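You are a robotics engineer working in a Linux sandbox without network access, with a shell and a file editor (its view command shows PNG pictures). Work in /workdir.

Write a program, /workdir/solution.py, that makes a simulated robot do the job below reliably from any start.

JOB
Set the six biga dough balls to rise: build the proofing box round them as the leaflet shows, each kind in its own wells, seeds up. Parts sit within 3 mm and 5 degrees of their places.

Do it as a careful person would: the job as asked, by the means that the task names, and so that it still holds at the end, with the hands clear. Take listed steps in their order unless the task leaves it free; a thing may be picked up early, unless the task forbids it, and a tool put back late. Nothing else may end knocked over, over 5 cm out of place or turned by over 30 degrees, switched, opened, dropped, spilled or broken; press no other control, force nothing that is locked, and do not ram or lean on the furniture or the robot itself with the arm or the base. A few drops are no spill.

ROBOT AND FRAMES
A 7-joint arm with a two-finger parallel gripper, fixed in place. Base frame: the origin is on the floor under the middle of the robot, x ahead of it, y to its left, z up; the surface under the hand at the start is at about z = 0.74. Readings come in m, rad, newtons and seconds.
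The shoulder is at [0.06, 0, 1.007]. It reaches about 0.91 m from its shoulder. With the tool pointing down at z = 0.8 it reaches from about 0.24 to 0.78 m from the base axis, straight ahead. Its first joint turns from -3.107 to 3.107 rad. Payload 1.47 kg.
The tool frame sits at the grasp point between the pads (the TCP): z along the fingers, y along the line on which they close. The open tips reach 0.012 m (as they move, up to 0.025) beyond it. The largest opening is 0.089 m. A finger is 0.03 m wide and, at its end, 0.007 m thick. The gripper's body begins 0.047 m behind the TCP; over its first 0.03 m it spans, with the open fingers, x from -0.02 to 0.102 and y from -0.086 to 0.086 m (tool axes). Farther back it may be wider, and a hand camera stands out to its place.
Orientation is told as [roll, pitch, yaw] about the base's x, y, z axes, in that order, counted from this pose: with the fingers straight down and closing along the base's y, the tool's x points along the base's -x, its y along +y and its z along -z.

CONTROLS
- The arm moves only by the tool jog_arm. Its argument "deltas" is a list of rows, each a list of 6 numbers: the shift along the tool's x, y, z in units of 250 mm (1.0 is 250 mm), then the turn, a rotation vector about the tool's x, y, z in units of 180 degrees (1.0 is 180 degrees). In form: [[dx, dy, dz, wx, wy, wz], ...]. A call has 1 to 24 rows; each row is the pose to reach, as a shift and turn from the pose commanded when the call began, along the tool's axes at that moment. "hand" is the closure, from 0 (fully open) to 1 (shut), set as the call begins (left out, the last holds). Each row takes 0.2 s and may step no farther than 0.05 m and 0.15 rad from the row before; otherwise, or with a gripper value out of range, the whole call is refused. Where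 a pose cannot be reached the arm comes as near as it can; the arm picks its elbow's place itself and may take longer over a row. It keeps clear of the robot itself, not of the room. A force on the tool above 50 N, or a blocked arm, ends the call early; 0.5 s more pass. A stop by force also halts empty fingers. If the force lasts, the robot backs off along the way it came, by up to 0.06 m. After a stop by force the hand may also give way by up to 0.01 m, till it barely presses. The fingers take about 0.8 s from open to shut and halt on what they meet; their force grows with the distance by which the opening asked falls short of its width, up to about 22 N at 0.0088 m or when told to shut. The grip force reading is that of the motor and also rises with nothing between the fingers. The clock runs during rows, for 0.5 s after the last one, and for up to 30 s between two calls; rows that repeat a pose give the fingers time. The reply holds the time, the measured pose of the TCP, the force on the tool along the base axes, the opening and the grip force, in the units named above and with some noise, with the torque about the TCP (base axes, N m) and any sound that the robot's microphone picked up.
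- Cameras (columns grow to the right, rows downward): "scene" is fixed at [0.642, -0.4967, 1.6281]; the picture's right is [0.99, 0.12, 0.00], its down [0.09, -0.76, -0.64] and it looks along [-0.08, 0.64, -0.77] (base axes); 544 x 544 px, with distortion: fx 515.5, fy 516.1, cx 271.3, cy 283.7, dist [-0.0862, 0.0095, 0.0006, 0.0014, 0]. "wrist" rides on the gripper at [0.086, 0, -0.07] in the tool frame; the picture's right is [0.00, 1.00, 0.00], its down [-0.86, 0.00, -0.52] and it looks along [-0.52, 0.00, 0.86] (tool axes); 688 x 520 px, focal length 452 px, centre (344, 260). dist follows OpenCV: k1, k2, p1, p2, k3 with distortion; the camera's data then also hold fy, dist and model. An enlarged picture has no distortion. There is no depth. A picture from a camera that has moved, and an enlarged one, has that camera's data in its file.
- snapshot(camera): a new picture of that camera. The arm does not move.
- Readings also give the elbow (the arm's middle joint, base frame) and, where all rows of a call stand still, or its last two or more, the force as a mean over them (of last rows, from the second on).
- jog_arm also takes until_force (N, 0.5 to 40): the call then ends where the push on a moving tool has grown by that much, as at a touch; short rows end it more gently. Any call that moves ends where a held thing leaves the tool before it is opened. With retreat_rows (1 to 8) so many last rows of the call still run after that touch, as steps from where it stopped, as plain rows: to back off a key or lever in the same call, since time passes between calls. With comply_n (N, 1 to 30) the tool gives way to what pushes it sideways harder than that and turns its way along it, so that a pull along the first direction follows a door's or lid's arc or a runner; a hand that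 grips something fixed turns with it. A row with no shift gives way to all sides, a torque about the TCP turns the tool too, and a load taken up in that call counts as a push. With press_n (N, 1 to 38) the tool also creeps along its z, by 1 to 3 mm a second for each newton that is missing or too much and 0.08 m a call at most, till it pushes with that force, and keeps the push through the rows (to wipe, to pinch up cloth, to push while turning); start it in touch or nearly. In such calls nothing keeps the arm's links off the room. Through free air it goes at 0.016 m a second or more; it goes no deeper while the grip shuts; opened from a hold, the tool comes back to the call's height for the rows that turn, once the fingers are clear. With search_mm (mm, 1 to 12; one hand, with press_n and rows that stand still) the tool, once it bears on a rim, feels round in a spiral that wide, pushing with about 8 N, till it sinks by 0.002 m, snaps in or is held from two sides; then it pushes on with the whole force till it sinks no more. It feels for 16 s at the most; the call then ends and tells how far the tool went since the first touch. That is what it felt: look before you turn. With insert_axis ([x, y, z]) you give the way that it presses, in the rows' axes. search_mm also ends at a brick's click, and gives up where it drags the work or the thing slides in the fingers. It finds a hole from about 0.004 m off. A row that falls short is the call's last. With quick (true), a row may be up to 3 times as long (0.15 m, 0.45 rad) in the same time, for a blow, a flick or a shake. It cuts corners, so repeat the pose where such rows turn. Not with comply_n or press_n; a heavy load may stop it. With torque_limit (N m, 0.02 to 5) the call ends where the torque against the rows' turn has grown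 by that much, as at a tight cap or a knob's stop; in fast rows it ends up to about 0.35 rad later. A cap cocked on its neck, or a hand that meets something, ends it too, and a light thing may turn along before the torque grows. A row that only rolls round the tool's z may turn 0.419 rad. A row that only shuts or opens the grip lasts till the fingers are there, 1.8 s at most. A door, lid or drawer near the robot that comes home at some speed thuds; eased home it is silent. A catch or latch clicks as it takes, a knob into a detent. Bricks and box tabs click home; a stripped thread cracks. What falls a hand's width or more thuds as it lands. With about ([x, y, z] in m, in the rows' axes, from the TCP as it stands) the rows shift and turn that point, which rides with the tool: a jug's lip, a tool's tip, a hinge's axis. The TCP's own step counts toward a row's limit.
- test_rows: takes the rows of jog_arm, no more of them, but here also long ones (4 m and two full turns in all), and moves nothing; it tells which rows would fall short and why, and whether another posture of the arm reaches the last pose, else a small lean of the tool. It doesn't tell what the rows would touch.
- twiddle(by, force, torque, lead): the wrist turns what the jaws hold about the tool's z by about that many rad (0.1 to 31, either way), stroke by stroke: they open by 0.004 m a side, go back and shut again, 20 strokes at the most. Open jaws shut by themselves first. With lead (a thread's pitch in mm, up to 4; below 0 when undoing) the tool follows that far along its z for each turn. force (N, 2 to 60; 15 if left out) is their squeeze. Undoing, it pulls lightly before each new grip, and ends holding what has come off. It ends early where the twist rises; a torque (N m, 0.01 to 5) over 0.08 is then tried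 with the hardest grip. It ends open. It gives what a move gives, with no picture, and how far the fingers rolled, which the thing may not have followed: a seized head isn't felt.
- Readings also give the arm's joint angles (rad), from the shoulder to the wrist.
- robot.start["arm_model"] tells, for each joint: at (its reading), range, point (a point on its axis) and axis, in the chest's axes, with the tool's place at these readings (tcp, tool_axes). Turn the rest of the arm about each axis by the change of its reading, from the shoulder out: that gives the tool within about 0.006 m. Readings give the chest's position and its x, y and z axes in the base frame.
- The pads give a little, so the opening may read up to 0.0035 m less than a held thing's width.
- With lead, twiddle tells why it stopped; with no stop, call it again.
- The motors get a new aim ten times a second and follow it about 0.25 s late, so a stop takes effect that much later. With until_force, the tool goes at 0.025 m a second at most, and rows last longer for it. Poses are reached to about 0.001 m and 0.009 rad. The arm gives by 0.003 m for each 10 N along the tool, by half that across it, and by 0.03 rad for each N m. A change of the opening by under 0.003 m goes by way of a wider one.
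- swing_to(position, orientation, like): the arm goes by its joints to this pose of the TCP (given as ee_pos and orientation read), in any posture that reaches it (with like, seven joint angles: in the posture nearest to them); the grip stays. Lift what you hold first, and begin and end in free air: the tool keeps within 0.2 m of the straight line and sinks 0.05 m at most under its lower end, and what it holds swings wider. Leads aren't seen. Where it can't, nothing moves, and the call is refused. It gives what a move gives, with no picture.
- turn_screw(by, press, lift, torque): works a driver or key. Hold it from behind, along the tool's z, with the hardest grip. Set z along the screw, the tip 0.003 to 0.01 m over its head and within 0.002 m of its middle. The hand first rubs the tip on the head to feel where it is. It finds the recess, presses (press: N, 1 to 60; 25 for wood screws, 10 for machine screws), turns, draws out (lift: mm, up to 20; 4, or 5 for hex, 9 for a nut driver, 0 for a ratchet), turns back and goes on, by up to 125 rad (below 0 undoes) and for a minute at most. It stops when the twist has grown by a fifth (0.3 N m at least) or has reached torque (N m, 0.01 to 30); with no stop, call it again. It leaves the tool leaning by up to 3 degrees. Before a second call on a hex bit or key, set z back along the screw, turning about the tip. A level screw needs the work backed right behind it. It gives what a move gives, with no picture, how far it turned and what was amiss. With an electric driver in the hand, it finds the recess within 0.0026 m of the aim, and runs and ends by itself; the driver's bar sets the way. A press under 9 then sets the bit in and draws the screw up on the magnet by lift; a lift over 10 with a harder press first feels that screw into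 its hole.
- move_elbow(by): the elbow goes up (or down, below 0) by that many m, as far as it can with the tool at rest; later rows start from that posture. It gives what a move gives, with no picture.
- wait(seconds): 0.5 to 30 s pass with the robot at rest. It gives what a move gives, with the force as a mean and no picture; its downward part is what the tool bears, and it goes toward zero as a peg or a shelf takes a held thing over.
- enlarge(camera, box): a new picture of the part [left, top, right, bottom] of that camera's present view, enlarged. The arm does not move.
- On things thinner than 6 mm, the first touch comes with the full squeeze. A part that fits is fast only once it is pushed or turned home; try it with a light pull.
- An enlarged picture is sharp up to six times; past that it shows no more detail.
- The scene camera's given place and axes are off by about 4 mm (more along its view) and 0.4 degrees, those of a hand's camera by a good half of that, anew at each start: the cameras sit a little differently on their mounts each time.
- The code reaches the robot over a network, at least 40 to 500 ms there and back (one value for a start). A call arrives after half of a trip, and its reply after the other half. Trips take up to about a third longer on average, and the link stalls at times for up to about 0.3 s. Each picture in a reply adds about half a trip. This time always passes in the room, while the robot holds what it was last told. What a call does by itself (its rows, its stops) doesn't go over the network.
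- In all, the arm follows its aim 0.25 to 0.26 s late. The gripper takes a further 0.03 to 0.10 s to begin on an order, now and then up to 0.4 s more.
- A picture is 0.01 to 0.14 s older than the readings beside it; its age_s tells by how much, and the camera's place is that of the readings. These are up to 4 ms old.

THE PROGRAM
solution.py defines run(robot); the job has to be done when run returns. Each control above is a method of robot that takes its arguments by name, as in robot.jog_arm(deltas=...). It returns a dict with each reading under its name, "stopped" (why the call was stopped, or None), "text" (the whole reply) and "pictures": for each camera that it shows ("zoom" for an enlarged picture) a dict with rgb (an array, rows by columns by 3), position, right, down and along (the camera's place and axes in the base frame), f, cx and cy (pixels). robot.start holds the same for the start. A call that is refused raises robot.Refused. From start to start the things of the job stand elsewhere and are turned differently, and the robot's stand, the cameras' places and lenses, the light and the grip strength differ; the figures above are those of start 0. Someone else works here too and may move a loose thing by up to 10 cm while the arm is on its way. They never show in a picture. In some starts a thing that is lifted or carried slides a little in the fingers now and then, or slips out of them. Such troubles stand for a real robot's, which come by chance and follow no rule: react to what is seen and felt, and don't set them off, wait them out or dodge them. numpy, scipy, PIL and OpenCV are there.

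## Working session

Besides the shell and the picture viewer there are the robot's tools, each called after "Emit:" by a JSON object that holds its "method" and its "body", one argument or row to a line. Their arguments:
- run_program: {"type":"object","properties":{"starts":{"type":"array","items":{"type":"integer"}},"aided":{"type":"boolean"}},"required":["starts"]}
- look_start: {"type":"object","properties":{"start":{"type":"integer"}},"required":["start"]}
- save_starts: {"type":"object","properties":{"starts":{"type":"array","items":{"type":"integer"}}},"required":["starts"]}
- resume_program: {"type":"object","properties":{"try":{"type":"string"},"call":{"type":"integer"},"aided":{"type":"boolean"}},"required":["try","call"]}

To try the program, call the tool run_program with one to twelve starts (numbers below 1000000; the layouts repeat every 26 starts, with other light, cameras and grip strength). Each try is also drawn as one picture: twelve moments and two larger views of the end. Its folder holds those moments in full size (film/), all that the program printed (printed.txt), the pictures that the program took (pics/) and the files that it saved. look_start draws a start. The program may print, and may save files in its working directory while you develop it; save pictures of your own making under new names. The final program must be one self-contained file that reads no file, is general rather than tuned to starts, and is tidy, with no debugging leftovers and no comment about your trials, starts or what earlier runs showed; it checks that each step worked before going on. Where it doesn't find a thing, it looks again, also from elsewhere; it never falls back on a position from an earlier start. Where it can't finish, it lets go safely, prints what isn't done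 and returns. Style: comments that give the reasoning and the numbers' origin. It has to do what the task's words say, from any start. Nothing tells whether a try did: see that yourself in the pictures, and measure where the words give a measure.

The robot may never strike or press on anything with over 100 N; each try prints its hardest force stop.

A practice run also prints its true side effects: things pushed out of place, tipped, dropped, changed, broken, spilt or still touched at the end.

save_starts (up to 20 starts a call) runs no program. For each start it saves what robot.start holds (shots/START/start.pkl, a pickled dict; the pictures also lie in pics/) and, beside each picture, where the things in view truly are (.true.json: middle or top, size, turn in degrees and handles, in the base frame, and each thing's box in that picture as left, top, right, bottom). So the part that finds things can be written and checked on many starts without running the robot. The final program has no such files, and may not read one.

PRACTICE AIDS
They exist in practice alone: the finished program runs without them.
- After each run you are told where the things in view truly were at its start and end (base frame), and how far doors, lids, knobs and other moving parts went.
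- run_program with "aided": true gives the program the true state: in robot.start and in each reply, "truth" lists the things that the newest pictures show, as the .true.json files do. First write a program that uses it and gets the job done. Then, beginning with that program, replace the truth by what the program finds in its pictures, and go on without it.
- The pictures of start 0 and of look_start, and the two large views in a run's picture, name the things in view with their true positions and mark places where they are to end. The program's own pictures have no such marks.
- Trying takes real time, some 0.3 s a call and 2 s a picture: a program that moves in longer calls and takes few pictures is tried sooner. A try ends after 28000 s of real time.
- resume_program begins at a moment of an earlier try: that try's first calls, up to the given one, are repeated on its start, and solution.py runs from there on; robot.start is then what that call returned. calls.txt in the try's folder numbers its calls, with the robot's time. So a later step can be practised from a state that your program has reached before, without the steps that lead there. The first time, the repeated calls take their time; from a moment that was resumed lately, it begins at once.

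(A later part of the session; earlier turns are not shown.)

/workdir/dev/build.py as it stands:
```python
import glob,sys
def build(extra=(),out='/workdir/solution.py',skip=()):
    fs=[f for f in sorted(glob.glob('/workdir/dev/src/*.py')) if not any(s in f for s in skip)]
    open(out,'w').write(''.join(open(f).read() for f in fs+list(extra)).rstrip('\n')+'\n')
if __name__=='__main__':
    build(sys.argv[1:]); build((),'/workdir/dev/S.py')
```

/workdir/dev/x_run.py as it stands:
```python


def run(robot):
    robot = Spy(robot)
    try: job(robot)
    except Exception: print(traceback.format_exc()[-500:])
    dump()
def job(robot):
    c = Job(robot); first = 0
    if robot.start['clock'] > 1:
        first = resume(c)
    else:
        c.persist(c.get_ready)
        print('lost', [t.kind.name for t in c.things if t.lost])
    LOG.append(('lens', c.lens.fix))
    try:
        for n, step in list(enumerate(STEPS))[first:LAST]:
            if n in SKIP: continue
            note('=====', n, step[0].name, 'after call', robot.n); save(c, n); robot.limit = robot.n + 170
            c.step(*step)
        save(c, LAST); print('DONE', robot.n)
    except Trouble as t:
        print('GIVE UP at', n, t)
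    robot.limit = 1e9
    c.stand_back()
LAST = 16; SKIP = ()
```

```bash
cd /workdir; cat dev/src/50_vision.py dev/src/55_match.py
```

```text
# --------------------------------------------------------------------------------------
# Pictures, and fitting shapes to them
# --------------------------------------------------------------------------------------

def hand_boxes(gap):
    """The hand as (low corner, high corner) boxes in the tool frame, in m."""
    g, tip = gap / 2 / MM, tip_depth(gap) / MM
    spread = 52 + 34 * gap / FULL_GAP
    boxes = []
    for s in (1, -1):
        boxes += [((-16, 16), (s * g, s * (g + 7.5)), (tip - 41, tip)),             # pad
                  ((-9, 9), (s * g, s * (g + 14.5)), (tip - 41, tip - 8.5)),        # its back
                  ((-14, 14), (s * g, s * (g + 19)), (tip - 56, tip - 40)),         # knuckle
                  ((-10, 10), (s * g, s * (g + 36)), (-60, tip - 52))]              # link
    boxes += [((-10, 10), (-spread, spread), (-95, tip - 59)),                      # outer links
              ((-28, 28), (-53, 53), (-100, -47)), ((-42, 42), (-55, 55), (-290, -100)),
              ((28, 112), (-15, 15), (-128, -66)),                                  # camera
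              ((-56, -28), (-18, 18), (-124, -83))]                                 # rear box
    return np.sort(np.array(boxes, float), axis=2).transpose(0, 2, 1) * MM


class Lens:
    """The correction from a camera's reported pose to its true one, and its colour cast."""

    def __init__(self):
        self.fix, self.cast = np.eye(4), np.zeros(2, np.float32)

    def balance(self, views):
        """Takes the green of the table as the zero of all hues."""
        hues = np.vstack([view.hues[view.free > 0][::7] for view in views])
        self.cast = np.median(hues[(hues < -0.04).all(1)], axis=0)


def blurred(image, sigma):
    return cv2.GaussianBlur(image, (0, 0), sigma)


def despeckled(image, size):
    """The image without its bright specks of up to size pixels."""
    size = int(np.clip(size, 3, 41)) | 1
    return cv2.morphologyEx(image, cv2.MORPH_OPEN,
                            cv2.getStructuringElement(cv2.MORPH_ELLIPSE, (size, size)))


class View:
    """One picture, with the camera's pose and the hand's at that moment."""

    def __init__(self, reading, camera, lens):
        picture = reading["pictures"][camera]
        self.lens, self.tool, self.gap = lens, tool_pose(reading), reading["finger_gap"]
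        self.rgb = blurred(picture["rgb"].astype(np.float32), 0.6)
        # Ratios of colours stay the same in light and shade, hence the logarithm.
        self.log = np.log(self.rgb + 6)
        self.hues = self.log[..., ::2] - self.log[..., 1:2]
        axes = np.column_stack([picture["right"], picture["down"], picture["along"]])
        self.reported = pose(picture["position"], Rotation.from_matrix(axes).as_matrix())
        self.focal = np.array([picture["f"], picture.get("fy", picture["f"])])
        self.centre = np.array([picture["cx"], picture["cy"]]) - 0.5
        self.size = np.array(self.rgb.shape[1::-1])
        self.load = []                      # (shape, pose) of what the hand holds
        self.free = np.ones(self.rgb.shape[:2], np.uint8)
        for low, high in hand_boxes(self.gap)[:8]:
            corners = list(itertools.product(*zip(low - 1.5 * MM, high + 1.5 * MM)))
            pixels, depth = self.project(apply(self.tool, corners))
            if depth.min() > 0:
                cv2.fillConvexPoly(self.free, cv2.convexHull(pixels.astype(np.int32)), 0)

    @property
    def camera(self):
        return self.reported @ self.lens.fix

    @property
    def eye(self):
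        return self.camera[:3, 3]

    def project(self, points):
        local = apply(inverse(self.camera), points)
        depth = local[..., 2]
        return self.centre + self.focal * local[..., :2] / np.maximum(depth, 1e-3)[..., None], depth

    def on_level(self, pixels, z):
        """The points at height z that the pixels show."""
        flat = (np.asarray(pixels, float) - self.centre) / self.focal
        rays = np.concatenate([flat, np.ones_like(flat[..., :1])], -1) @ self.camera[:3, :3].T
        return self.eye + rays * ((z - self.eye[2]) / rays[..., 2:])

    def cover(self, parts):
        """A mask of the pixels that the parts, given as (shape, pose), take up."""
        mask = np.zeros_like(self.free)
        for shape, where in parts:
            for solid in shape.solids:
                pixels, depth = self.project(apply(where, solid.corners))
                if depth.min() > 0.01:
                    cv2.fillConvexPoly(mask, cv2.convexHull(pixels.round().astype(np.int32)), 1)
        return cv2.dilate(mask, np.ones((5, 5), np.uint8))

    def shows(self, points, border=3):
        """Which points lie in the picture and not behind a finger."""
        pixels, depth = self.project(points)
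        good = (depth > 0.02) & ((pixels > border) & (pixels < self.size - 1 - border)).all(-1)
        u, v = pixels[good].round().astype(int).T
        good[good] = self.free[v, u] > 0
        return good


def sample(image, pixels):
    pixels = pixels.astype(np.float32)
    return cv2.remap(image, pixels[..., 0], pixels[..., 1], cv2.INTER_LINEAR,
                     borderMode=cv2.BORDER_REPLICATE)


def visible_edges(view, shape, where, hiding, most=700):
    """The shape's edge points that the view shows; hiding lists (shape, pose) in the way."""
    rows = shape.edges(apply(inverse(where), view.eye))
    rows = rows[view.shows(apply(where, rows[:, 0]))]
    rows = rows[::len(rows) // most + 1]
    for other, place in [*hiding, *view.load]:
        if len(rows):
            back = inverse(place)
            rows = rows[other.entry(apply(back, view.eye), apply(back @ where, rows[:, 0])) > 0.995]
    return rows


def edge_normals(view, where, rows):
    """For each edge point, the direction in the picture that leads outward across it."""
    points = apply(where, rows[:, 0])
    tangent, outward = (view.project(points + 1e-4 * rows[:, k] @ where[:3, :3].T)[0]
                        - view.project(points)[0] for k in (1, 2))
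    normal = unit(tangent)[:, ::-1] * (1, -1)
    return normal * np.where(np.sum(normal * outward, 1) < 0, -1, 1)[:, None]


def find_edges(view, where, rows, window):
    """Looks across each expected edge, within window pixels, for the steepest step.

    Returns the pixels found, the outward normals and the steps' strengths (0 for none)."""
    pixels, normal = view.project(apply(where, rows[:, 0]))[0], edge_normals(view, where, rows)
    tangent = normal[:, ::-1] * (1, -1)
    offsets = np.arange(-window - 1, window + 1.01, 0.5)
    across = pixels[:, None] + offsets[:, None] * normal[:, None]
    profile = sum(sample(view.rgb, across + k * tangent[:, None]) for k in (-1.2, 0, 1.2)) / 3
    fall = profile[:, :-2] - profile[:, 2:]
    fall = np.where(rows[:, 3].any(1, keepdims=True), np.sum(fall * rows[:, 3:], 2),
                    np.linalg.norm(fall, axis=2))
    left, middle, right = fall[:, :-2], fall[:, 1:-1], fall[:, 2:]
    offsets = offsets[2:-2]
    peaks = np.where((middle >= left) & (middle > right), np.maximum(middle, 0), 0)
    best = np.argmax(peaks * np.exp(-0.7 * (offsets / window) ** 2), axis=1)
    index = np.arange(len(rows)), best
    bend = np.minimum(left[index] - 2 * middle[index] + right[index], -1e-6)
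    found = offsets[best] + 0.5 * np.clip(0.5 * (left[index] - right[index]) / bend, -0.5, 0.5)
    return pixels + found[:, None] * normal, normal, peaks[index]


WEAKEST_EDGE = 2.5                        # grey levels per pixel; the grain stays below it

# A pose matched to pictures. support tells from 0 to 1 how well all its edges were found,
# firm the same for those that most surely tell whether it is still there.
Fit = namedtuple("Fit", "where support firm")


def fit(shape, where, views, slack, reach, hiding=(), frame=None, lens_slack=(0,) * 6):
    """Moves a shape until its edges lie on those in the views, first looking reach (m) far.

    slack holds how far it may be from the first guess, as three shifts (m) and three turns
    (rad) along the axes of frame; a 0 holds that direction. With lens_slack the camera's
    mounting is fitted too."""
    frame = pose(where[:3, 3]) if frame is None else frame
    slack = np.r_[slack, lens_slack]
    free, lens = slack > 0, views[0].lens
    first, first_fix, state = where, lens.fix, np.zeros(12)
    for number, share in enumerate((1, 0.7, 0.45, 0.25, 0, 0)):
        if number % 2 == 0:
            edges = [visible_edges(view, shape, where, hiding) for view in views]
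        matches, strength, window = [], [], []
        for view, rows in zip(views, edges):
            if len(rows):
                # Errors count in pixels, or in the shape's own roughness where that is more.
                scale = view.focal[0] / np.median(view.project(apply(where, rows[:, 0]))[1])
                least = max(1.0, shape.rough * scale)
                wide = max(share * reach * scale, 2 * least)
                pixels, normal, step = find_edges(view, where, rows, wide)
                matches.append((view, rows[:, 0], pixels, normal / least))
                strength, window = np.r_[strength, step], np.r_[window, [wide / least] * len(rows)]
        if not matches:
            lens.fix = first_fix
            return Fit(first, 0, 0)
        weight = (strength > WEAKEST_EDGE) * np.minimum(strength / (np.median(strength) + 1), 1)
        for cut in (window, window * 0.7, np.maximum(window * 0.5, 1.2)):
            errors, jacobians = [], []
            for view, local, pixels, normal in matches:
                points = apply(where, local)
                seen = apply(inverse(view.camera), points)
                errors.append(np.sum(normal * (pixels - view.project(points)[0]), 1))
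                pull = normal * view.focal / seen[:, 2:]
                pull = np.c_[pull, -np.sum(pull * seen[:, :2], 1) / seen[:, 2]]
                in_frame = pull @ view.camera[:3, :3].T @ frame[:3, :3]
                lever = apply(inverse(frame), points) - state[:3]
                jacobians.append(np.c_[in_frame, np.cross(lever, in_frame),
                                       -pull, -np.cross(seen, pull)])
            error, jacobian = np.concatenate(errors), np.vstack(jacobians)[:, free]
            # Neighbouring edge points share their errors, so each counts for little.
            w = 0.3 * weight * np.maximum(1 - (error / cut) ** 2, 0) ** 2
            prior = 1 / slack[free] ** 2
            state[free] += np.linalg.solve(jacobian.T @ (w[:, None] * jacobian) + np.diag(prior),
                                           jacobian.T @ (w * error) - prior * state[free])
            where = frame @ pose(state[:3], turn(state[3:6])) @ inverse(frame) @ first
            lens.fix = first_fix @ pose(state[6:9], turn(state[9:]))
    # A part that has slid along its length still matches its long edges, so both sorts of
    # edge must be found, and in the newest view, unless that hides them.
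    found = (np.abs(error) < 1.2) & (weight > 0)
    newest, lengthwise = found[len(found) - len(edges[-1]):], np.abs(edges[-1][:, 1, 0]) > 0.7
    firm = min((newest[sort].sum() + 2) / (sort.sum() + 2) for sort in (lengthwise, ~lengthwise))
    return Fit(where, found.sum() / max(len(found), 100), firm)


SEED_LINE = 14 * MM                       # the seeds reach down to about a ball's widest part


def ball_share(hues, inside, outside):
    """For each pixel, from 0 to 1, how much commoner its hue is inside a ball than outside."""
    bins = np.clip(hues / 0.015 + 64, 0, 127).astype(int) @ (128, 1)

    def frequency(mask):
        counts = np.bincount(bins[mask], minlength=128 * 128).reshape(128, 128)
        return blurred(counts / max(mask.sum(), 1), 1.5).ravel() + 1e-5

    return np.float32(frequency(inside) / (frequency(inside) + frequency(outside)))[bins]


def outline_scores(view, shape, where, shifts, hiding, width, by_hue):
    """For each shift of a shape, how well its edges stand out in the view (0 to 1), and the
    share of them that can be seen. Colours are compared width (m) either side of an edge."""
    rows = visible_edges(view, shape, where, hiding, most=110)
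    if len(rows) < 12:
        return np.zeros((2, len(shifts)))
    pixels, depth = view.project(apply(where, rows[:, 0]) + shifts[:, None])
    scale = view.focal[0] / np.median(depth)
    across = max(width * scale, 1.0)
    normal = edge_normals(view, where, rows) * across
    # Only the part of the picture that is needed gets filtered.
    low = np.clip(pixels.min((0, 1)) - 10 * MM * scale, 0, view.size - 8).astype(int)
    high = np.clip(pixels.max((0, 1)) + 10 * MM * scale, 8, view.size).astype(int)
    part, at = np.s_[low[1]:high[1], low[0]:high[0]], pixels - low

    def step(picture):
        picture = blurred(picture, 0.5 * across)
        return sample(picture, at - normal) - sample(picture, at + normal)

    def contrast(picture):
        change = step(picture)
        grey = change.mean(2, keepdims=True)
        size = np.sqrt(np.square(grey[..., 0]) + 4 * np.square(change - grey).sum(2))
        return size / (size + 0.1)          # a faint edge counts nearly as much as a sharp one

    score = contrast(view.log[part])
    if shape is BALL:
        # Seeds make edges everywhere, so the seeded part is judged without its specks.
        plain = despeckled(view.log[part], SPECK * scale)
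        score = np.where(rows[:, 0, 2] > SEED_LINE, contrast(plain), score)
        if by_hue:
            free, span = view.free[part] > 0, np.abs(shifts).max()
            middle = view.project(apply(where, BALL.middle))[0] - low
            radius = np.hypot(*(np.indices(free.shape)[::-1] - middle[:, None, None])) / scale
            share = ball_share(view.hues[part], free & (radius < max(20 * MM - span, 10 * MM)),
                               free & (np.abs(radius - 33.5 * MM - span / 2) < 6.5 * MM))
            score = 0.3 * score + 0.7 * step(share)
        else:
            # Specks beyond the outline show that it is in the wrong place.
            specks = blurred(np.minimum((view.log[part] - plain).mean(2), 0.3), MM * scale)
            score -= 2 * sample(specks, at + unit(normal) * 3 * MM * scale)
    seen = sample(view.free, pixels) * ((pixels > 2) & (pixels < view.size - 3)).all(2)
    return np.array([(score * seen).sum(1) / np.maximum(seen.sum(1), 0.7 * len(rows)),
                     np.full(len(shifts), min(len(rows) / 60, 1))])


def search(shape, where, views, spans, hiding=(), axes=np.eye(3), finest=0.5 * MM, by_hue=False):
    """Tries all shifts within spans (m, along axes), first on a coarse grid, then on finer
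    ones round the best. Unlike fit, this cannot be caught by a wrong edge nearby.

    by_hue is for a ball seen against the pan, whose rings and gleams make edges too."""
    spans, step = np.array(spans, float), max(max(spans) / 8, 2 * MM)
    while True:
        steps = [step * np.arange(-n, n + 1) for n in np.floor(spans / step + 0.5)]
        shifts = np.stack(np.meshgrid(*steps), -1).reshape(-1, 3) @ axes.T
        score, share = np.stack([outline_scores(view, shape, where, shifts, hiding,
                                                max(0.6 * step, MM), by_hue) for view in views], 1)
        mean = (score * share).sum(0) / np.maximum(share.sum(0), 1)
        best = np.argmax(mean)
        where = shifted(where, shifts[best])
        if step <= finest:
            return Fit(where, mean[best], score[-1, best])
        spans, step = np.minimum(spans, step), step / 2


def in_box(where):
    """Whether a pose lies higher than the board, and so on the box's base or above it."""
    return where[2, 3] > TABLE + (PLATE_TOP - 1.5) * MM


def locate_ball(where, views, spans, hiding):
    """A ball's size tells its distance only to a few millimetres. So where it is found
    near the height of the table, the board or a well's floor, it is taken to stand on that."""
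    found = search(BALL, where, views, spans, hiding, by_hue=in_box(where))
    for z in TABLE + np.array([0, BOARD.box[1, 2], (PAN_LEVEL + WELL_FLOOR) * MM]):
        if spans[2] and abs(found.where[2, 3] - z) < 4 * MM:
            return search(BALL, at_height(found.where, z), views, (4 * MM, 4 * MM, 0), hiding,
                          by_hue=in_box(where))
    return found
```

```bash
cd /workdir; cat dev/src/60_kinds.py dev/src/65_find.py
```

```text
# --------------------------------------------------------------------------------------
# Kinds of things, and how each is held
# --------------------------------------------------------------------------------------

class Grip:
    """A way to hold a part: the tool's pose in the part's frame, and the width held.

    The pads' middle line runs through point, and the tips end that far beyond it (mm).
    A hand that leans outward reaches farther, so a light part may be taken with the pads
    askew by some degrees; it turns flat to them as it comes free."""

    def __init__(self, point, beyond, width, yaw, pitch=0, roll=0, askew=0, cost=0.0):
        axes = tool_axes(yaw * DEG, pitch * DEG) @ turn((roll * DEG, 0, 0))
        self.width, self.cost = width * MM, cost + bool(askew) + abs(askew) / 10
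        depth = beyond * MM - tip_depth(self.width)
        self.tool = pose(np.array(point) * MM + depth * axes[:, 2], axes)
        pivot = pose((0, 0, -depth))
        self.taking = self.tool @ pivot @ pose(axes=turn((askew * DEG, 0, 0))) @ inverse(pivot)


def cross_grips(offsets, z, beyonds, width, askews):
    """Grips across a long part. offsets tell how far from its middle, towards the camera;
    the first is the best, as the camera then sees an end and the part hangs level."""
    return [Grip((-s * offset, 0, z), beyond, width, 90 - 90 * s, pitch, askew=askew,
                 cost=0.2 * (beyonds[0] - beyond) + abs(pitch) / 6 + abs(offset - offsets[0]) / 20)
            for offset, s, beyond, pitch, askew
            in itertools.product(offsets, (1, -1), beyonds, (0, 18, -18), askews)]


ASKEW = (0, 5, -5, 9, -9, 13, -13, 17, -17, 21, -21)

# Tints as ranges of log(red / green) and log(blue / green), both less the table's, and of
# how speckled the surface is. Measured on the parts, with a margin.
SPECK = 5.5 * MM            # the size of the dough's specks between the seeds
ANY = (-9, 9)
GREEN = ((-0.09, 0.08), (-0.1, 0.1), ANY)
PALE = ((0.09, 0.23), (0.11, 0.3), ANY)
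STEELY = ((0.03, 0.23), (0.05, 0.33), ANY)      # steel also mirrors some of the table
WOODEN = ((0.24, 0.55), (-0.4, 0.03), ANY)
FLOURY = ((0.1, 0.5), (-0.3, 0.27), ANY)
BRICK_RED = ((0.57, 1), (-0.35, 0), ANY)
SKY_BLUE = ((-0.5, -0.08), (0.15, 0.55), ANY)
DOUGHY = ((0.1, 0.24), (0.02, 0.22), (-9, 0.04))
BLUE_SEEDS = ((0.09, 0.25), (0.11, 0.36), (0.07, 9))
BROWN_SEEDS = ((0.27, 0.65), (-0.18, 0.15), (0.07, 9))


class Kind:
    """What is known of a kind of thing; lengths are given in mm.

    count   how many there are
    face    the height at which its tint shows from above
    turns   how many turns about its z leave it the same
    entry   how deep it goes into its seat
    doubt   how far a picture may misjudge its distance when it is held
    levels  the heights over the table at which it may stand
    floor   the height at which it comes to lie if it falls into the box
    The slacks tell how far a picture may correct its pose at rest and in the hand (mm, mrad)."""

    def __init__(self, name, count, shape, tint, face, grips=(), turns=2, entry=0, doubt=0.7,
                 levels=(0,), floor=None, rest_slack=(8, 8, 1, 2, 2, 80),
                 hand_slack=(4, 0.7, 3, 8, 60, 8)):
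        self.name, self.count, self.shape, self.grips = name, count, shape, grips
        self.tint, self.face, self.entry, self.doubt = tint, face * MM, entry * MM, doubt * MM
        self.levels, self.floor = TABLE + np.array(levels) * MM, floor and TABLE + floor * MM
        self.turns = [level(0, 0, 0, 2 * np.pi * k / turns) for k in range(turns)]
        self.rest_slack, self.hand_slack = np.array(rest_slack) * MM, np.array(hand_slack) * MM

    def proof(self, where):
        """The support that tells it from look-alikes."""
        if self.shape is BALL:
            return 0.29 if in_box(where) else 0.53      # poppy seeds have nearly the pan's hue
        # Lying down, so small a shape as the thermometer fits much by chance.
        return 0.6 if self.shape is THERMOMETER and tilt_of(where) > 30 * DEG else 0.45


class Thing:
    def __init__(self, kind):
        self.kind, self.where = kind, np.eye(4)
        self.home = self.where              # where it last stood on the table
        self.lost = True                    # where is not to be trusted
        self.host = self.seat = None        # the thing that it has been set in, and its place there

    def rides_on(self, other):
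        return self.host is not None and (self.host is other or self.host.rides_on(other))

    @property
    def cloud(self):
        return apply(self.where, self.kind.shape.cloud)


def ball_kind(name, tint):
    grips = [Grip((0, 0, z), 3, 48, yaw, pitch, roll, cost=cost) for yaw in range(0, 360, 15)
             for pitch in (0, 12, 24, 30, 36, 45, -12, -24)
             for z, roll, cost in ((12, 0, 0), (16, 0, 0.3), (18.5, 0, 1), (18.5, 11, 1.3), (18.5, -11, 1.3))]
    return Kind(f"{name} dough ball", 2, BALL, tint, 26, grips, turns=24, levels=(6,), floor=48,
                rest_slack=(8, 8, 8, 0, 0, 0))


def thermometer_grips():
    """The head is held by its rim, leaning so that the camera sees the stem from the side.

    Where the head lies flat, on the block or on its face, only the pads' lower corners reach
    down to the rim. Held by its faces it cannot go into the lid, but it can be fetched from
    far out."""
    grips = []
    for yaw in range(0, 360, 15):
        heading = turn(UP * yaw * DEG)
        grips += [Grip((0, 0, 65), beyond, 42, yaw, -lean, cost=(11 - beyond) / 4)
                  for lean in (0, 15, 27, 36, 45, 54, 72, 90, 105, 120) for beyond in (11, 7)]
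        for lean in (15, 27, 36, 45, 54):
            # The middle of the tips, with the corner 5 mm past the axis and 2 mm clear.
            out, up = 16 * np.cos(lean * DEG) - 5, 16 * np.sin(lean * DEG) + 2
            grips += [Grip(heading @ (out, 0, 58.5 + up), 0, 42, yaw, -lean, cost=2.5),
                      Grip(heading @ (out, 0, 71.8 - up), 0, 42, yaw, lean - 180, cost=2.5)]
        for roll, askew in itertools.product((90, -90), (0, 12, -12, 22, -22, 32, -32)):
            grips.append(Grip(heading @ (0, 13 * np.sign(roll), 65), 8, 13, yaw, roll=roll,
                              askew=askew, cost=1))
    return grips


def pane_kind(name, shape):
    """The camera stands 86 mm out from the fingers and has to see the pane's end face. Grips
    nearer to the end, or leaning along the pane, reach farther where the stand is askew."""
    grips = [Grip((s * (from_end - shape.box[1, 0] / MM), 0, 92), 18, 5, 90 - 90 * s, pitch, cost=cost)
             for from_end, pitch, cost in ((72, 0, 0), (48, 0, 0.5), (48, -18, 1)) for s in (1, -1)]
    return Kind(name, 2, shape, SKY_BLUE, 94, grips, entry=98, levels=(8,),
                rest_slack=(8, 8, 1, 20, 4, 80))


K_BASE = Kind("proofing box base", 1, BASE, PALE, 20)
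K_TILE = Kind("terracotta warming tile", 1, TILE, BRICK_RED, 14,
              cross_grips((0, 14, -14, 28, -28), 11, (7, 4), 54, ASKEW[:5]), entry=6, floor=22)
K_RAIL = Kind("wooden rail", 2, RAIL, WOODEN, 14,
              cross_grips((24, 50, -10), 14, (4, 2), 14, ASKEW), entry=10, floor=24)
K_PAN = Kind("roll pan", 1, PAN, PALE, 20,
             [Grip((x, s * 72, 9), 0, 2, yaw, cost=abs(x) / 30)
              for x in (0, -25, 25) for s in (1, -1) for yaw in (0, 180)],
             floor=40, hand_slack=(4, 1.5, 3, 60, 40, 15))
FLOURED = ball_kind("floured", DOUGHY)
POPPY = ball_kind("poppy seed", BLUE_SEEDS)
FLAX = ball_kind("flax seed", BROWN_SEEDS)
K_LONG = pane_kind("long side pane", LONG_PANE)
K_SHORT = pane_kind("short side pane", SHORT_PANE)
PANES = (K_LONG, K_SHORT)
K_LID = Kind("proofing box lid", 1, LID, SKY_BLUE, 13,
             [Grip((0, 0, 28), 10.5 - abs(pitch) / 6, 34.4, yaw, pitch,
                   cost=0.3 * (yaw % 180 == 0) + abs(pitch) / 10)
              for yaw in range(0, 360, 90) for pitch in (0, 18, -18)],
             entry=8, floor=116, hand_slack=(4, 1, 3, 20, 60, 60))
K_THERMOMETER = Kind("dial thermometer", 1, THERMOMETER, STEELY, 68, thermometer_grips(),
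                     turns=24, entry=58.5, doubt=3, levels=(-47, 6.5), floor=76,
                     rest_slack=(8, 8, 4, 150, 150, 150), hand_slack=(4, 1, 4, 40, 150, 40))
K_RACK = Kind("pane stand", 1, RACK, WOODEN, 28)
K_BLOCK = Kind("thermometer block", 1, BLOCK, WOODEN, 45, turns=4)
K_BOARD = Kind("floured board", 1, BOARD, FLOURY, 12)
K_LEAFLET = Kind("leaflet", 1, LEAFLET, PALE, 10, turns=1)

# The order in which things are looked for: those found first rule out look-alikes.
KINDS = (K_BASE, K_PAN, K_LID, K_TILE, K_LEAFLET, K_LONG, K_SHORT, K_RACK, K_RAIL,
         POPPY, FLAX, FLOURED, K_BOARD, K_BLOCK, K_THERMOMETER)


# --------------------------------------------------------------------------------------
# Finding things
# --------------------------------------------------------------------------------------

CELL = 4 * MM               # the grid of the maps that show the table from above


def likeness(view, tint, scale):
    """From 0 to 1, how well each pixel fits a tint; scale is in pixels per metre."""
    hues, specks = view.hues - view.lens.cast, 0
    if tint[2] != ANY:
        grey = view.log[..., 1]
        specks = blurred(np.minimum(grey - despeckled(grey, SPECK * scale), 0.3), 3 * MM * scale)
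        hues = blurred(hues, 2 * MM * scale)
    match = np.prod([np.clip(np.minimum(value - low, high - value) / 0.04 + 0.5, 0, 1)
                     * np.ones_like(view.free, np.float32)
                     for value, (low, high) in zip((hues[..., 0], hues[..., 1], specks), tint)], 0)
    # Floured dough is the brightest thing on the table; where it is overexposed, it has no hue.
    return np.maximum(match, (view.rgb.max(2) > 248) & (tint is DOUGHY))


class Overhead:
    """A part of the table as seen from straight above, pieced together from views."""

    def __init__(self, views, outline):
        """outline holds points on the table; things are looked for within their hull."""
        self.views, self.corner = views, outline.min(0) - 0.1
        self.size = tuple(int(side / CELL) for side in outline.max(0) + 0.1 - self.corner)
        self.within = self.region(outline)

    def region(self, outline):
        mask = np.zeros(self.size[::-1], np.uint8)
        return cv2.fillConvexPoly(mask, cv2.convexHull(self.cells(outline)), 1)

    def cells(self, points):
        return ((points[..., :2] - self.corner) / CELL).round().astype(np.int32)

    def place(self, column, row):
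        return self.corner + CELL * np.array([column, row]).T

    def bare_table(self):
        """Points at which the views show the table's green; stray green elsewhere is left out."""
        green = cv2.erode(np.uint8(self.map(GREEN, TABLE) > 0.2), np.ones((3, 3), np.uint8))
        _, patch = cv2.connectedComponents(cv2.dilate(green, np.ones((21, 21), np.uint8)))
        if not green.any():
            raise Trouble("the table is not seen")
        return self.place(*np.nonzero(green & (patch == np.bincount(patch[green > 0]).argmax()))[::-1])

    def map(self, tint, z, known=()):
        """+0.5 where the views show the tint at height z, -0.5 where not, 0 where unseen.

        Pixels that show a known thing count against the tint, but only a little, as that
        thing may be hiding the one looked for."""
        total = 0
        cells = np.array([[CELL, 0, self.corner[0]], [0, CELL, self.corner[1]], [0, 0, z], [0, 0, 1]])
        for view in self.views:
            taken = view.cover([*known, *view.load])
            match = likeness(view, tint, view.focal[0] / (view.eye[2] - z)) * (1 - taken) - 0.5
            weight = view.free * (1 - np.float32(0.8) * taken)
            lens = np.vstack([np.c_[np.diag(view.focal), view.centre], (0, 0, 1)])
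            total += cv2.warpPerspective(np.dstack([match * weight, weight]).astype(np.float32),
                                         lens @ inverse(view.camera)[:3] @ cells, self.size,
                                         flags=cv2.INTER_LINEAR | cv2.WARP_INVERSE_MAP)
        return total[..., 0] / np.maximum(total[..., 1], 0.2)

    def sightings(self, kind, z, known, most, within):
        """(score, pose) where the kind's footprint has its tint and the surroundings do not."""
        tinted = self.map(kind.tint, z + kind.face, known)
        radius = np.hypot(*kind.shape.corners.T[:2]).max()
        half = int(radius / CELL) + 5
        yaws = np.arange(0, 2 * np.pi / len(kind.turns), max(2 * CELL / radius, 4 * DEG))
        scores = []
        for yaw in yaws:
            inside = np.zeros((2 * half + 1,) * 2, np.uint8)
            for solid in kind.shape.solids:
                flat = apply(level(0, 0, 0, yaw), solid.corners)[:, :2] / CELL + half
                cv2.fillConvexPoly(inside, cv2.convexHull((16 * flat).astype(np.int32)), 1, shift=4)
            around = cv2.dilate(inside, np.ones((7, 7), np.uint8)) - inside
            if kind is K_THERMOMETER:       # lying down, its head fills only the middle
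                inside = cv2.erode(inside, np.ones((5, 5), np.uint8))
            kernel = np.float32(inside / inside.sum() - around / around.sum())
            scores.append(cv2.filter2D(tinted, -1, kernel, borderType=cv2.BORDER_CONSTANT))
        best, which, found = np.max(scores, 0) * within, np.argmax(scores, 0), []
        while len(found) < most and best.max() > 0.1:
            row, column = np.unravel_index(best.argmax(), best.shape)
            found.append((best.max(), level(*self.place(column, row), z, yaws[which[row, column]])))
            span = np.maximum(0.9 * kind.shape.box[1, :2], 0.02)
            spent = apply(found[-1][1], [(*span * c, 0) for c in CORNERS])
            cv2.fillConvexPoly(best, self.cells(spent), 0)
        return found

    def identify(self, kind, known, count, riders=(), box=None):
        """The poses of up to count things of a kind, the surest first.

        known lists the (shape, pose) of other things, riders those of what sits in this one,
        in its own frame. With box, the base's pose, it is also looked for in the box."""
        carrier = {BALL: BOARD, THERMOMETER: BLOCK}.get(kind.shape)
        areas = [(z, self.within, [p for p in known if p[0] is not carrier]) for z in kind.levels]
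        if box is not None and kind.floor:
            areas.append((kind.floor, self.region(apply(box, BASE.corners)),
                          [p for p in known if p[0] is kind.shape]))
        spare = 10 if kind is FLOURED else 2        # flour and steel have the same tint
        matches = []
        for z, within, masks in areas:
            for tinted, where in self.sightings(kind, z, masks, count + spare, within):
                hiding = known + [(shape, where @ seat) for shape, seat in riders]
                matches.append((tinted, pin_down(kind, where, self.views, hiding)))
        found = []
        for tinted, match in sorted(matches, key=lambda m: -m[0] - 2 * m[1].support):
            note("   cand", kind.name, tinted, match.support, match.where[:3, 3] / MM)
            if match.support > kind.proof(match.where) \
                    and all(distance(match.where, w) > 0.03 for w in found):
                found.append(match.where)
        return found[:count]


def thermometer_rests(x, y, z=TABLE):
    """The ways in which the thermometer can lie on a surface with its head over a point: on
    its rim and its stem's tip, on its rim alone, and on its face."""
    for tilt, height, headings in ((72, 22, 24), (90, 21, 24), (180, 6.5, 1)):
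        for k in range(headings):
            axes = turn(UP * 2 * np.pi * k / headings) @ turn((0, tilt * DEG, 0))
            yield pose(np.array([x, y, z + height * MM]) - axes @ THERMOMETER_HEAD, axes)


def lies_over(where):
    """Whether a thing lies on its side, rather than standing on either end."""
    return abs(where[2, 2]) < 0.8


def locate_thermometer(where, views, hiding):
    """The height of its head tells whether it lies on the table or the lid, or stands in its block."""
    x, y, z = apply(where, THERMOMETER_HEAD)
    rests = thermometer_rests(x, y, TABLE if z < TABLE + 0.1 else TABLE + LID_TOP * MM)
    if 0.05 < z - TABLE < 0.1:
        rests, hiding = [level(x, y, TABLE + 6.5 * MM)], hiding + [(BLOCK, level(x, y, TABLE))]
    tried = [search(THERMOMETER, rest, views[-3:], (14 * MM, 14 * MM, 0), hiding, finest=2 * MM)
             for rest in rests]
    fits = [fit(THERMOMETER, t.where, views, np.r_[3, 3, 2, lies_over(t.where) * np.r_[40, 40, 150]] * MM,
                3 * MM, hiding, pose(apply(t.where, THERMOMETER_HEAD)))
            for t in sorted(tried, key=lambda t: -t.support)[:6]]
    return max(fits, key=lambda f: f.support)


def pin_down(kind, where, views, hiding):
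    """Matches a kind's edges to the views, from a sighting that may be a centimetre off."""
    views = [view for view in views if view.shows(apply(where, kind.shape.corners)).mean() > 0.2]
    if not views:
        return Fit(where, 0, 0)
    if kind.shape is BALL:
        return locate_ball(where, views, (14 * MM, 14 * MM, 6 * MM), hiding)
    if kind is K_THERMOMETER:
        return locate_thermometer(where, views, hiding)
    # What has fallen into the box may lie across its ridges.
    slack = kind.rest_slack * (2, 2, 1, 0, 0, 1) + in_box(where) * np.array([0, 0, 5, 100, 100, 0]) * MM
    if kind in PANES:
        # Among its neighbours, a pane's tint hardly tells where it ends.
        where = level(*where[:3, 3], yaw_of(where))
        where = fit(kind.shape, where, views, slack * (0, 1, 0, 0, 0, 1), 10 * MM, hiding, where).where
        where = search(kind.shape, where, views, (0.04, 0.004, 0), hiding, where[:3, :3], 2 * MM).where
    for reach in np.array((12, 8, 4) if in_box(where) else (5, 3) if kind in PANES else (12, 4)) * MM:
        found = fit(kind.shape, where, views, slack, reach, hiding, level(*where[:3, 3], yaw_of(where)))
        where = found.where
    return found
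```

```bash
cd /workdir; cat dev/src/70_cell.py dev/src/75_watch.py
```

```text
# --------------------------------------------------------------------------------------
# Getting about without touching anything
# --------------------------------------------------------------------------------------

CAMERA_AT = np.array([0.086, 0, -0.07])    # the hand's camera in the tool frame
CAMERA_LEAN = 31.1 * DEG                   # between its line of sight and the fingers
OVERHEAD = 15 * MM                         # room kept over the tallest part on the way


def looking_at(target, reach, yaw, pitch=CAMERA_LEAN):
    """The tool's pose that puts target in the middle of the picture."""
    axes = tool_axes(yaw, pitch)
    sight = axes @ np.array([-np.sin(CAMERA_LEAN), 0, np.cos(CAMERA_LEAN)])
    return pose(np.asarray(target) - reach * sight - axes @ CAMERA_AT, axes)


def backed(tool, by):
    return shifted(tool, -by * tool[:3, 2])


def lean_of(tool):
    return np.arccos(np.clip(-tool[2, 2], -1, 1))


def box_corners(boxes):
    pick = np.array(list(itertools.product((0, 1), repeat=3)))
    return boxes[:, pick, (0, 1, 2)].reshape(-1, 3)


def box_distance(points, boxes):
    """The least distance between any point and any box."""
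    outside = np.maximum(boxes[:, :1] - points, points - boxes[:, 1:])
    return np.sqrt(np.square(np.maximum(outside, 0)).sum(2).min(initial=1.0))


class Cell:
    """The arm, its camera, and what is known to stand on the table."""

    def __init__(self, robot):
        self.robot, self.arm, self.lens = robot, Arm(robot), Lens()
        self.things = [Thing(kind) for kind in KINDS for _ in range(kind.count)]
        self.held = self.in_hand = None     # the thing held, and its pose in the tool frame
        self.table = np.zeros((0, 2))       # points at which the table has been seen bare
        self.walls = np.zeros((0, 3))       # each row times (x, y, 1) is the distance from one

    def picture(self):
        view = View({**self.arm.reading, **self.robot.snapshot(camera="wrist")}, "wrist", self.lens)
        if self.held:
            view.load = [(self.held.kind.shape, view.tool @ self.in_hand)]
        return view

    def others(self, thing):
        return [t for t in self.things if t is not thing and t is not self.held]

    def obstacles(self, besides=None, near=None):
        cloud = np.vstack([np.zeros((0, 3))] + [t.cloud for t in self.others(besides)])
        return cloud if near is None else cloud[np.hypot(*(cloud - near[:3, 3]).T[:2]) < 0.35]

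    def from_walls(self, points):
        return (points[:, :2] @ self.walls[:, :2].T + self.walls[:, 2]).min(1, initial=1.0)

    def room(self, tool, gap, cloud, laden=False):
        """How far the hand, and what it holds if laden, is from table, walls and cloud."""
        boxes = hand_boxes(gap)
        corners = apply(tool, box_corners(boxes))
        near = ((cloud > corners.min(0) - 0.03) & (cloud < corners.max(0) + 0.03)).all(1)
        least = min(corners[:, 2].min() - TABLE, self.from_walls(corners).min(),
                    box_distance(apply(inverse(tool), cloud[near]), boxes))
        if laden and self.held:
            shape, where = self.held.kind.shape, tool @ self.in_hand
            least = min(least, self.from_walls(apply(where, shape.corners)).min(),
                        box_distance(apply(inverse(where), cloud), shape.box[None]))
        return least

    def ceiling(self):
        """The height above which there is nothing but the leaflet."""
        tops = [(t.kind.shape.corners @ t.where[2, :3]).max() + t.where[2, 3] for t in self.things
                if t.kind is not K_LEAFLET and t is not self.held]
        return max(tops + [TABLE + POST_TOP * MM]) + OVERHEAD

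    def aloft(self, tool, gap, laden):
        """The pose from which the hand can travel: over a load, or back along the fingers."""
        corners = box_corners(hand_boxes(gap))
        if laden and self.held:
            corners = np.vstack([corners, apply(self.in_hand, self.held.kind.shape.corners)])
        short = max(self.ceiling() - apply(tool, corners)[:, 2].min(), 0)
        aside = np.zeros(2) if laden and self.held else tool[:2, 2] / tool[2, 2]
        way = np.r_[aside / max(np.linalg.norm(aside) / 0.7, 1), 1]
        return self.arm.within_reach(shifted(tool, short * way)) if short else tool

    def goes_straight(self, start, goal):
        """Large parts are carried level and in a line; the joints' own way is surer otherwise."""
        return self.held is not None and max(lean_of(start), lean_of(goal)) < 10 * DEG

    def leg(self, start, goal):
        """Poses on the way from start to goal."""
        first, last = self.arm.posture(start), self.arm.posture(goal)
        if last is None:
            return None
        first = self.arm.joints if first is None else first
        shares = np.linspace(0, 1, int(np.abs(last - first).max() / 0.15) + 6)[1:-1]
        poses = [self.arm.forward(first + s * (last - first))[0] for s in shares]
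        if self.goes_straight(start, goal):
            for s, p in zip(shares, poses):
                p[:3, 3] = start[:3, 3] + s * (goal[:3, 3] - start[:3, 3])
        return poses

    def rise(self):
        up = self.aloft(self.arm.aim, self.arm.gap, True)
        if distance(up, self.arm.aim) > 2 * MM:
            self.arm.move(up, step=0.025)

    def travel(self, goal):
        """Goes to a pose aloft: directly, or by a point higher up and nearer to the robot."""
        self.rise()
        start, cloud = self.arm.aim, self.obstacles()
        (a, _), (b, _) = self.arm.bearing(start[:3, 3]), self.arm.bearing(goal[:3, 3])
        routes = [[goal]] + [[raised(start, up), raised(goal, up), goal] for up in (0.03, 0.07)]
        for radius, up, p in itertools.product((0.45, 0.36), (0.04, 0.12), (goal, start)):
            z = max(start[2, 3], goal[2, 3]) + up
            via = pose(self.arm.pivots[0] * (1, 1, 0) + turn(UP * (a + b) / 2) @ (radius, 0, z),
                       tool_axes(yaw_of(p)))
            routes.append([via, goal])
        for route in routes:
            legs = [self.leg(*ends) for ends in zip([start] + route, route)]
            if all(leg is not None and all(self.room(p, self.arm.gap, cloud, True) > 10 * MM
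                                           for p in leg) for leg in legs):
                for p in route:
                    if self.goes_straight(self.arm.aim, p):
                        self.arm.move(p, spin=self.arm.spin_to(p))
                    else:
                        self.arm.swing(p)
                return
        raise Trouble("no free way for the hand")

    def look_at(self, target, reach, heading=None, pitch=CAMERA_LEAN):
        """Takes a picture of target, as nearly from the wanted side and slant as there is room."""
        arm, cloud = self.arm, self.obstacles()
        self.rise()
        if not self.held and arm.asked_gap < FULL_GAP - 3 * MM:
            arm.set_gap(FULL_GAP)
        heading = yaw_of(arm.aim) if heading is None else heading
        tips = np.arange(-3, 2) * 0.25
        if self.held and self.held.kind.shape.radius > 0.06:
            pitch, tips = 0, (0, 0.12, -0.12)       # a large part would twist out of a tilted hand
        changes = sorted(itertools.product(np.arange(-8, 8) * np.pi / 8, tips),
                         key=lambda c: abs(c[0]) + 3 * abs(c[1]))
        for turned, tipped in changes:
            tool = looking_at(target, reach, heading + turned, pitch + tipped)
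            tool = raised(tool, self.aloft(tool, arm.gap, True)[2, 3] - tool[2, 3])
            if arm.posture(tool) is not None and self.room(tool, arm.gap, cloud, True) > 25 * MM:
                self.travel(tool)
                return self.picture()
        raise Trouble("no place to look from")


# --------------------------------------------------------------------------------------
# Keeping track of where things are
# --------------------------------------------------------------------------------------

HOST_SLACK = (2 * MM, 2 * MM, 0, 0, 0, 0.008)       # for what has been measured well before
WORKSPACE = np.array([(-0.5, -1.1), (1.2, 1.1)])    # a little more than the arm can reach


class Missing(Trouble):
    def __init__(self, thing):
        super().__init__(f"the {thing.kind.name} is not where it was")
        self.thing = thing


def upright_frame(p):
    """The same pose of a round thing, spun about its own axis so that its y is level."""
    axis = p[:3, 2]
    return pose(p[:3, 3], turn(UP * np.arctan2(axis[1], axis[0])) @ turn((0, tilt_of(p), 0)))


def walls_behind(table, robot):
    """The table stands in a corner of the room: walls rise at its far side and its left end."""
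    angle = cv2.minAreaRect(np.float32(table))[2] * DEG
    sides = [turn(UP * (angle + k * np.pi / 2))[:2, :2].T for k in range(4)]
    far, left = max(sides, key=lambda s: s[0] @ (table.mean(0) - robot))
    return np.array([(*-side, (table @ side).max()) for side in (far, left)])


class Watcher(Cell):
    fruitless = 0                           # how often the whole table was searched in vain

    def one(self, kind):
        return next(t for t in self.things if t.kind is kind)

    def in_the_way(self, thing):
        return [(t.kind.shape, t.where) for t in self.others(thing) if not t.lost]

    def relocate(self, thing, where):
        """Notes a thing's new pose; what sits in it has come along."""
        for other in self.things:
            if other.rides_on(thing):
                other.where = where @ inverse(thing.where) @ other.where
        thing.where = upright_frame(where) if lies_over(where) else where

    def match(self, thing, where, views, reach, slack=None, sure=0.0):
        """Measures a thing near a pose; None if it is not there. sure asks for more support."""
        if slack is None:
            # What sits in its seat has a known height.
            slack = thing.kind.rest_slack * (1, 1, not thing.host, 1, 1, 1)
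            slack[3:] *= thing.kind is not K_THERMOMETER or lies_over(where)
        if thing.kind.shape is BALL:
            found = locate_ball(where, views, slack[:3], self.in_the_way(thing))
            return found.where if found.firm > 0.95 * thing.kind.proof(where) + sure / 3 else None
        # Seen from above, the base's upper and lower edges lie only 3 mm apart, so a match
        # right where it should be is preferred to one that is about as good.
        fits = [fit(thing.kind.shape, where, views, slack, r, self.in_the_way(thing),
                    level(*where[:3, 3], yaw_of(where)))
                for r in [1.5 * MM] * (thing.kind is K_BASE) + [reach]]
        found = fits[0] if fits[0].support > fits[-1].support - 0.08 else fits[-1]
        return found.where if found.support > 0.4 + sure and found.firm > 0.2 + sure else None

    def refit(self, thing, views, reach=6 * MM, slack=None, sure=0.0):
        """Measures a thing anew; if it is not quite where it was, looks round there first."""
        where = self.match(thing, thing.where, views, reach, slack, sure)
        if where is None:
            near = search(thing.kind.shape, thing.where, views[-1:], (0.014, 0.014, 0),
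                          self.in_the_way(thing), finest=1 * MM, by_hue=in_box(thing.where))
            where = self.match(thing, near.where, views[-1:], reach, sure=max(sure, 0.2))
        if where is None:
            raise Missing(thing)
        self.relocate(thing, where)

    def survey(self, offset):
        """Pictures from straight above, along two arcs round the robot as far as the table goes.

        Walls may stand at its far edges, so the hand stays 0.1 m inside the part already seen."""
        arm, views = self.arm, []
        foot = arm.pivots[0] * (1, 1, 0)
        first = arm.bearing(self.robot.start["ee_pos"])[0] + offset
        spots = [foot + turn(UP * (first + 0.38 * k)) @ (radius, 0, TABLE)
                 for k in sorted(range(-7, 8), key=abs) for radius in (0.42, 0.66)]
        open_spots = [0]
        while open_spots:
            spot = spots.pop(open_spots[0])
            try:
                views.append(self.look_at(spot, 0.54, arm.bearing(spot)[0] + np.pi))
            except Trouble:
                if not views:
                    raise
            self.lens.balance(views)
            bare = Overhead(views, WORKSPACE).bare_table()
            self.table = np.unique(np.vstack([self.table, bare]), axis=0)
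            sides = ConvexHull(self.table).equations
            sides[:, 2] += 0.1 * (sides @ (*foot[:2], 1) < 0)
            open_spots = sorted((k for k, s in enumerate(spots) if (sides @ (*s[:2], 1)).max() < 0),
                                key=lambda k: np.linalg.norm(spots[k] - spot))
        self.walls = walls_behind(self.table, foot[:2])
        return views

    def seek(self, things, views, outline):
        """Looks in the views for those of the things that are lost, within an outline on the table."""
        overhead, base, block = Overhead(views, outline), self.one(K_BASE), self.one(K_BLOCK)
        for kind in KINDS:
            lost = [t for t in things if t.kind is kind and t.lost]
            if not lost:
                continue
            riders = [t for t in self.things if t.rides_on(lost[0])]
            known = [(t.kind.shape, t.where) for t in self.others(None)
                     if not t.lost and t not in riders]
            seats = [(t.kind.shape, inverse(lost[0].where) @ t.where) for t in riders]
            box = base.where if not base.lost and distance(lost[0].where, base.where) < 0.25 else None
            for thing, where in zip(lost, overhead.identify(kind, known, len(lost), seats, box)):
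                # Of the turns that look alike, the one nearest to how it stood.
                where = min((where @ turned for turned in kind.turns),
                            key=lambda p: abs(wrap(yaw_of(p) - yaw_of(thing.where))))
                self.relocate(thing, where)
                thing.lost, thing.host, thing.seat = False, None, None
                if kind is K_THERMOMETER and block.lost and tilt_of(where) < 30 * DEG:
                    block.where, block.lost = level(*where[:2, 3], TABLE), False    # hidden by the dial
                note("FOUND", kind.name, where[:3, 3] / MM, yaw_of(where) / DEG, tilt_of(where) / DEG)

    def confirm(self, views):
        """Measures anew all that stands loose; what is in view but not in its place is lost."""
        for thing in self.others(None):
            if not (thing.lost or thing.host):
                found = pin_down(thing.kind, thing.where, views, self.in_the_way(thing))
                if found.support > thing.kind.proof(found.where):
                    self.relocate(thing, found.where)
                elif found.support:
                    note("LOST", thing.kind.name, found.support)
                    thing.lost = True

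    def take_stock(self):
        """Looks over the whole table, if need be a second time from other places."""
        views = []
        for offset in (0, 0.19):
            views += self.survey(offset)
            self.confirm(views)
            self.seek(self.things, views, self.table)
            if not any(t.lost for t in self.things if t.kind.grips or t.kind is K_BASE):
                break
        return views

    def look_round(self, thing, place):
        """Looks for a thing near a place. Another worker moves it by 0.1 m at most."""
        point = apply(place, thing.kind.shape.middle)
        near = self.table[np.hypot(*(self.table - point[:2]).T) < 0.25]
        facing, views = self.arm.bearing(point)[0] + np.pi, []
        for side, slant in ((0, 0), (1.3, 20), (-1.3, 20), (np.pi, 10)):
            views.append(self.look_at(point, 0.28 + thing.kind.shape.radius, facing + side,
                                      CAMERA_LEAN - slant * DEG))
            if len(views) > 1:
                self.seek([thing], views, np.vstack([near, point[:2]]))
                if not thing.lost:
                    return

    def find(self, *kinds):
        """Makes sure that all things of these kinds are known."""
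        for thing in [t for kind in kinds for t in self.things if t.kind is kind]:
            if thing.lost and thing.where[2, 3] > 0:        # it has been seen before
                self.look_round(thing, thing.where)
            if thing.lost and thing.kind is FLOURED and not self.one(K_BOARD).lost:
                self.look_round(thing, self.one(K_BOARD).where)     # white on white, from near
            if thing.lost:
                self.take_stock()
            if thing.lost:
                self.fruitless += 1
                raise Trouble(f"a {thing.kind.name} is nowhere to be seen")

    def calibrate(self, views):
        """Fits the camera's mounting to the base, seen from all round."""
        base = self.one(K_BASE)
        middle = base.where[:3, 3] + 0.05 * UP
        facing = self.arm.bearing(middle)[0] + np.pi
        close = [self.look_at(middle, 0.33, facing + side, CAMERA_LEAN - slant * DEG)
                 for side, slant in ((-2.2, 15), (-1, 35), (0, 0), (1, 35), (2.2, 15))]
        base.where = level(*base.where[:2, 3], TABLE, yaw_of(base.where))
        for reach in (8 * MM, 3 * MM):
            base.where = fit(BASE, base.where, views + close, (0.01, 0.01, 0.002, 0, 0, 0.05),
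                             reach, lens_slack=[0.003] * 3 + [0.006] * 3).where
        if any(self.match(base, base.where, [view], 3 * MM, HOST_SLACK) is None for view in close):
            self.lens.fix = np.eye(4)
            raise Missing(base)
        for thing in self.others(base):
            if not thing.lost and thing.kind.grips and thing.kind is not K_THERMOMETER:
                found = pin_down(thing.kind, thing.where, views + close, self.in_the_way(thing))
                thing.where = found.where if found.support > 0.45 else thing.where
```

```bash
cd /workdir; python3 dev/build.py dev/x_debug.py dev/x_run.py
```

```text
(no output)
```

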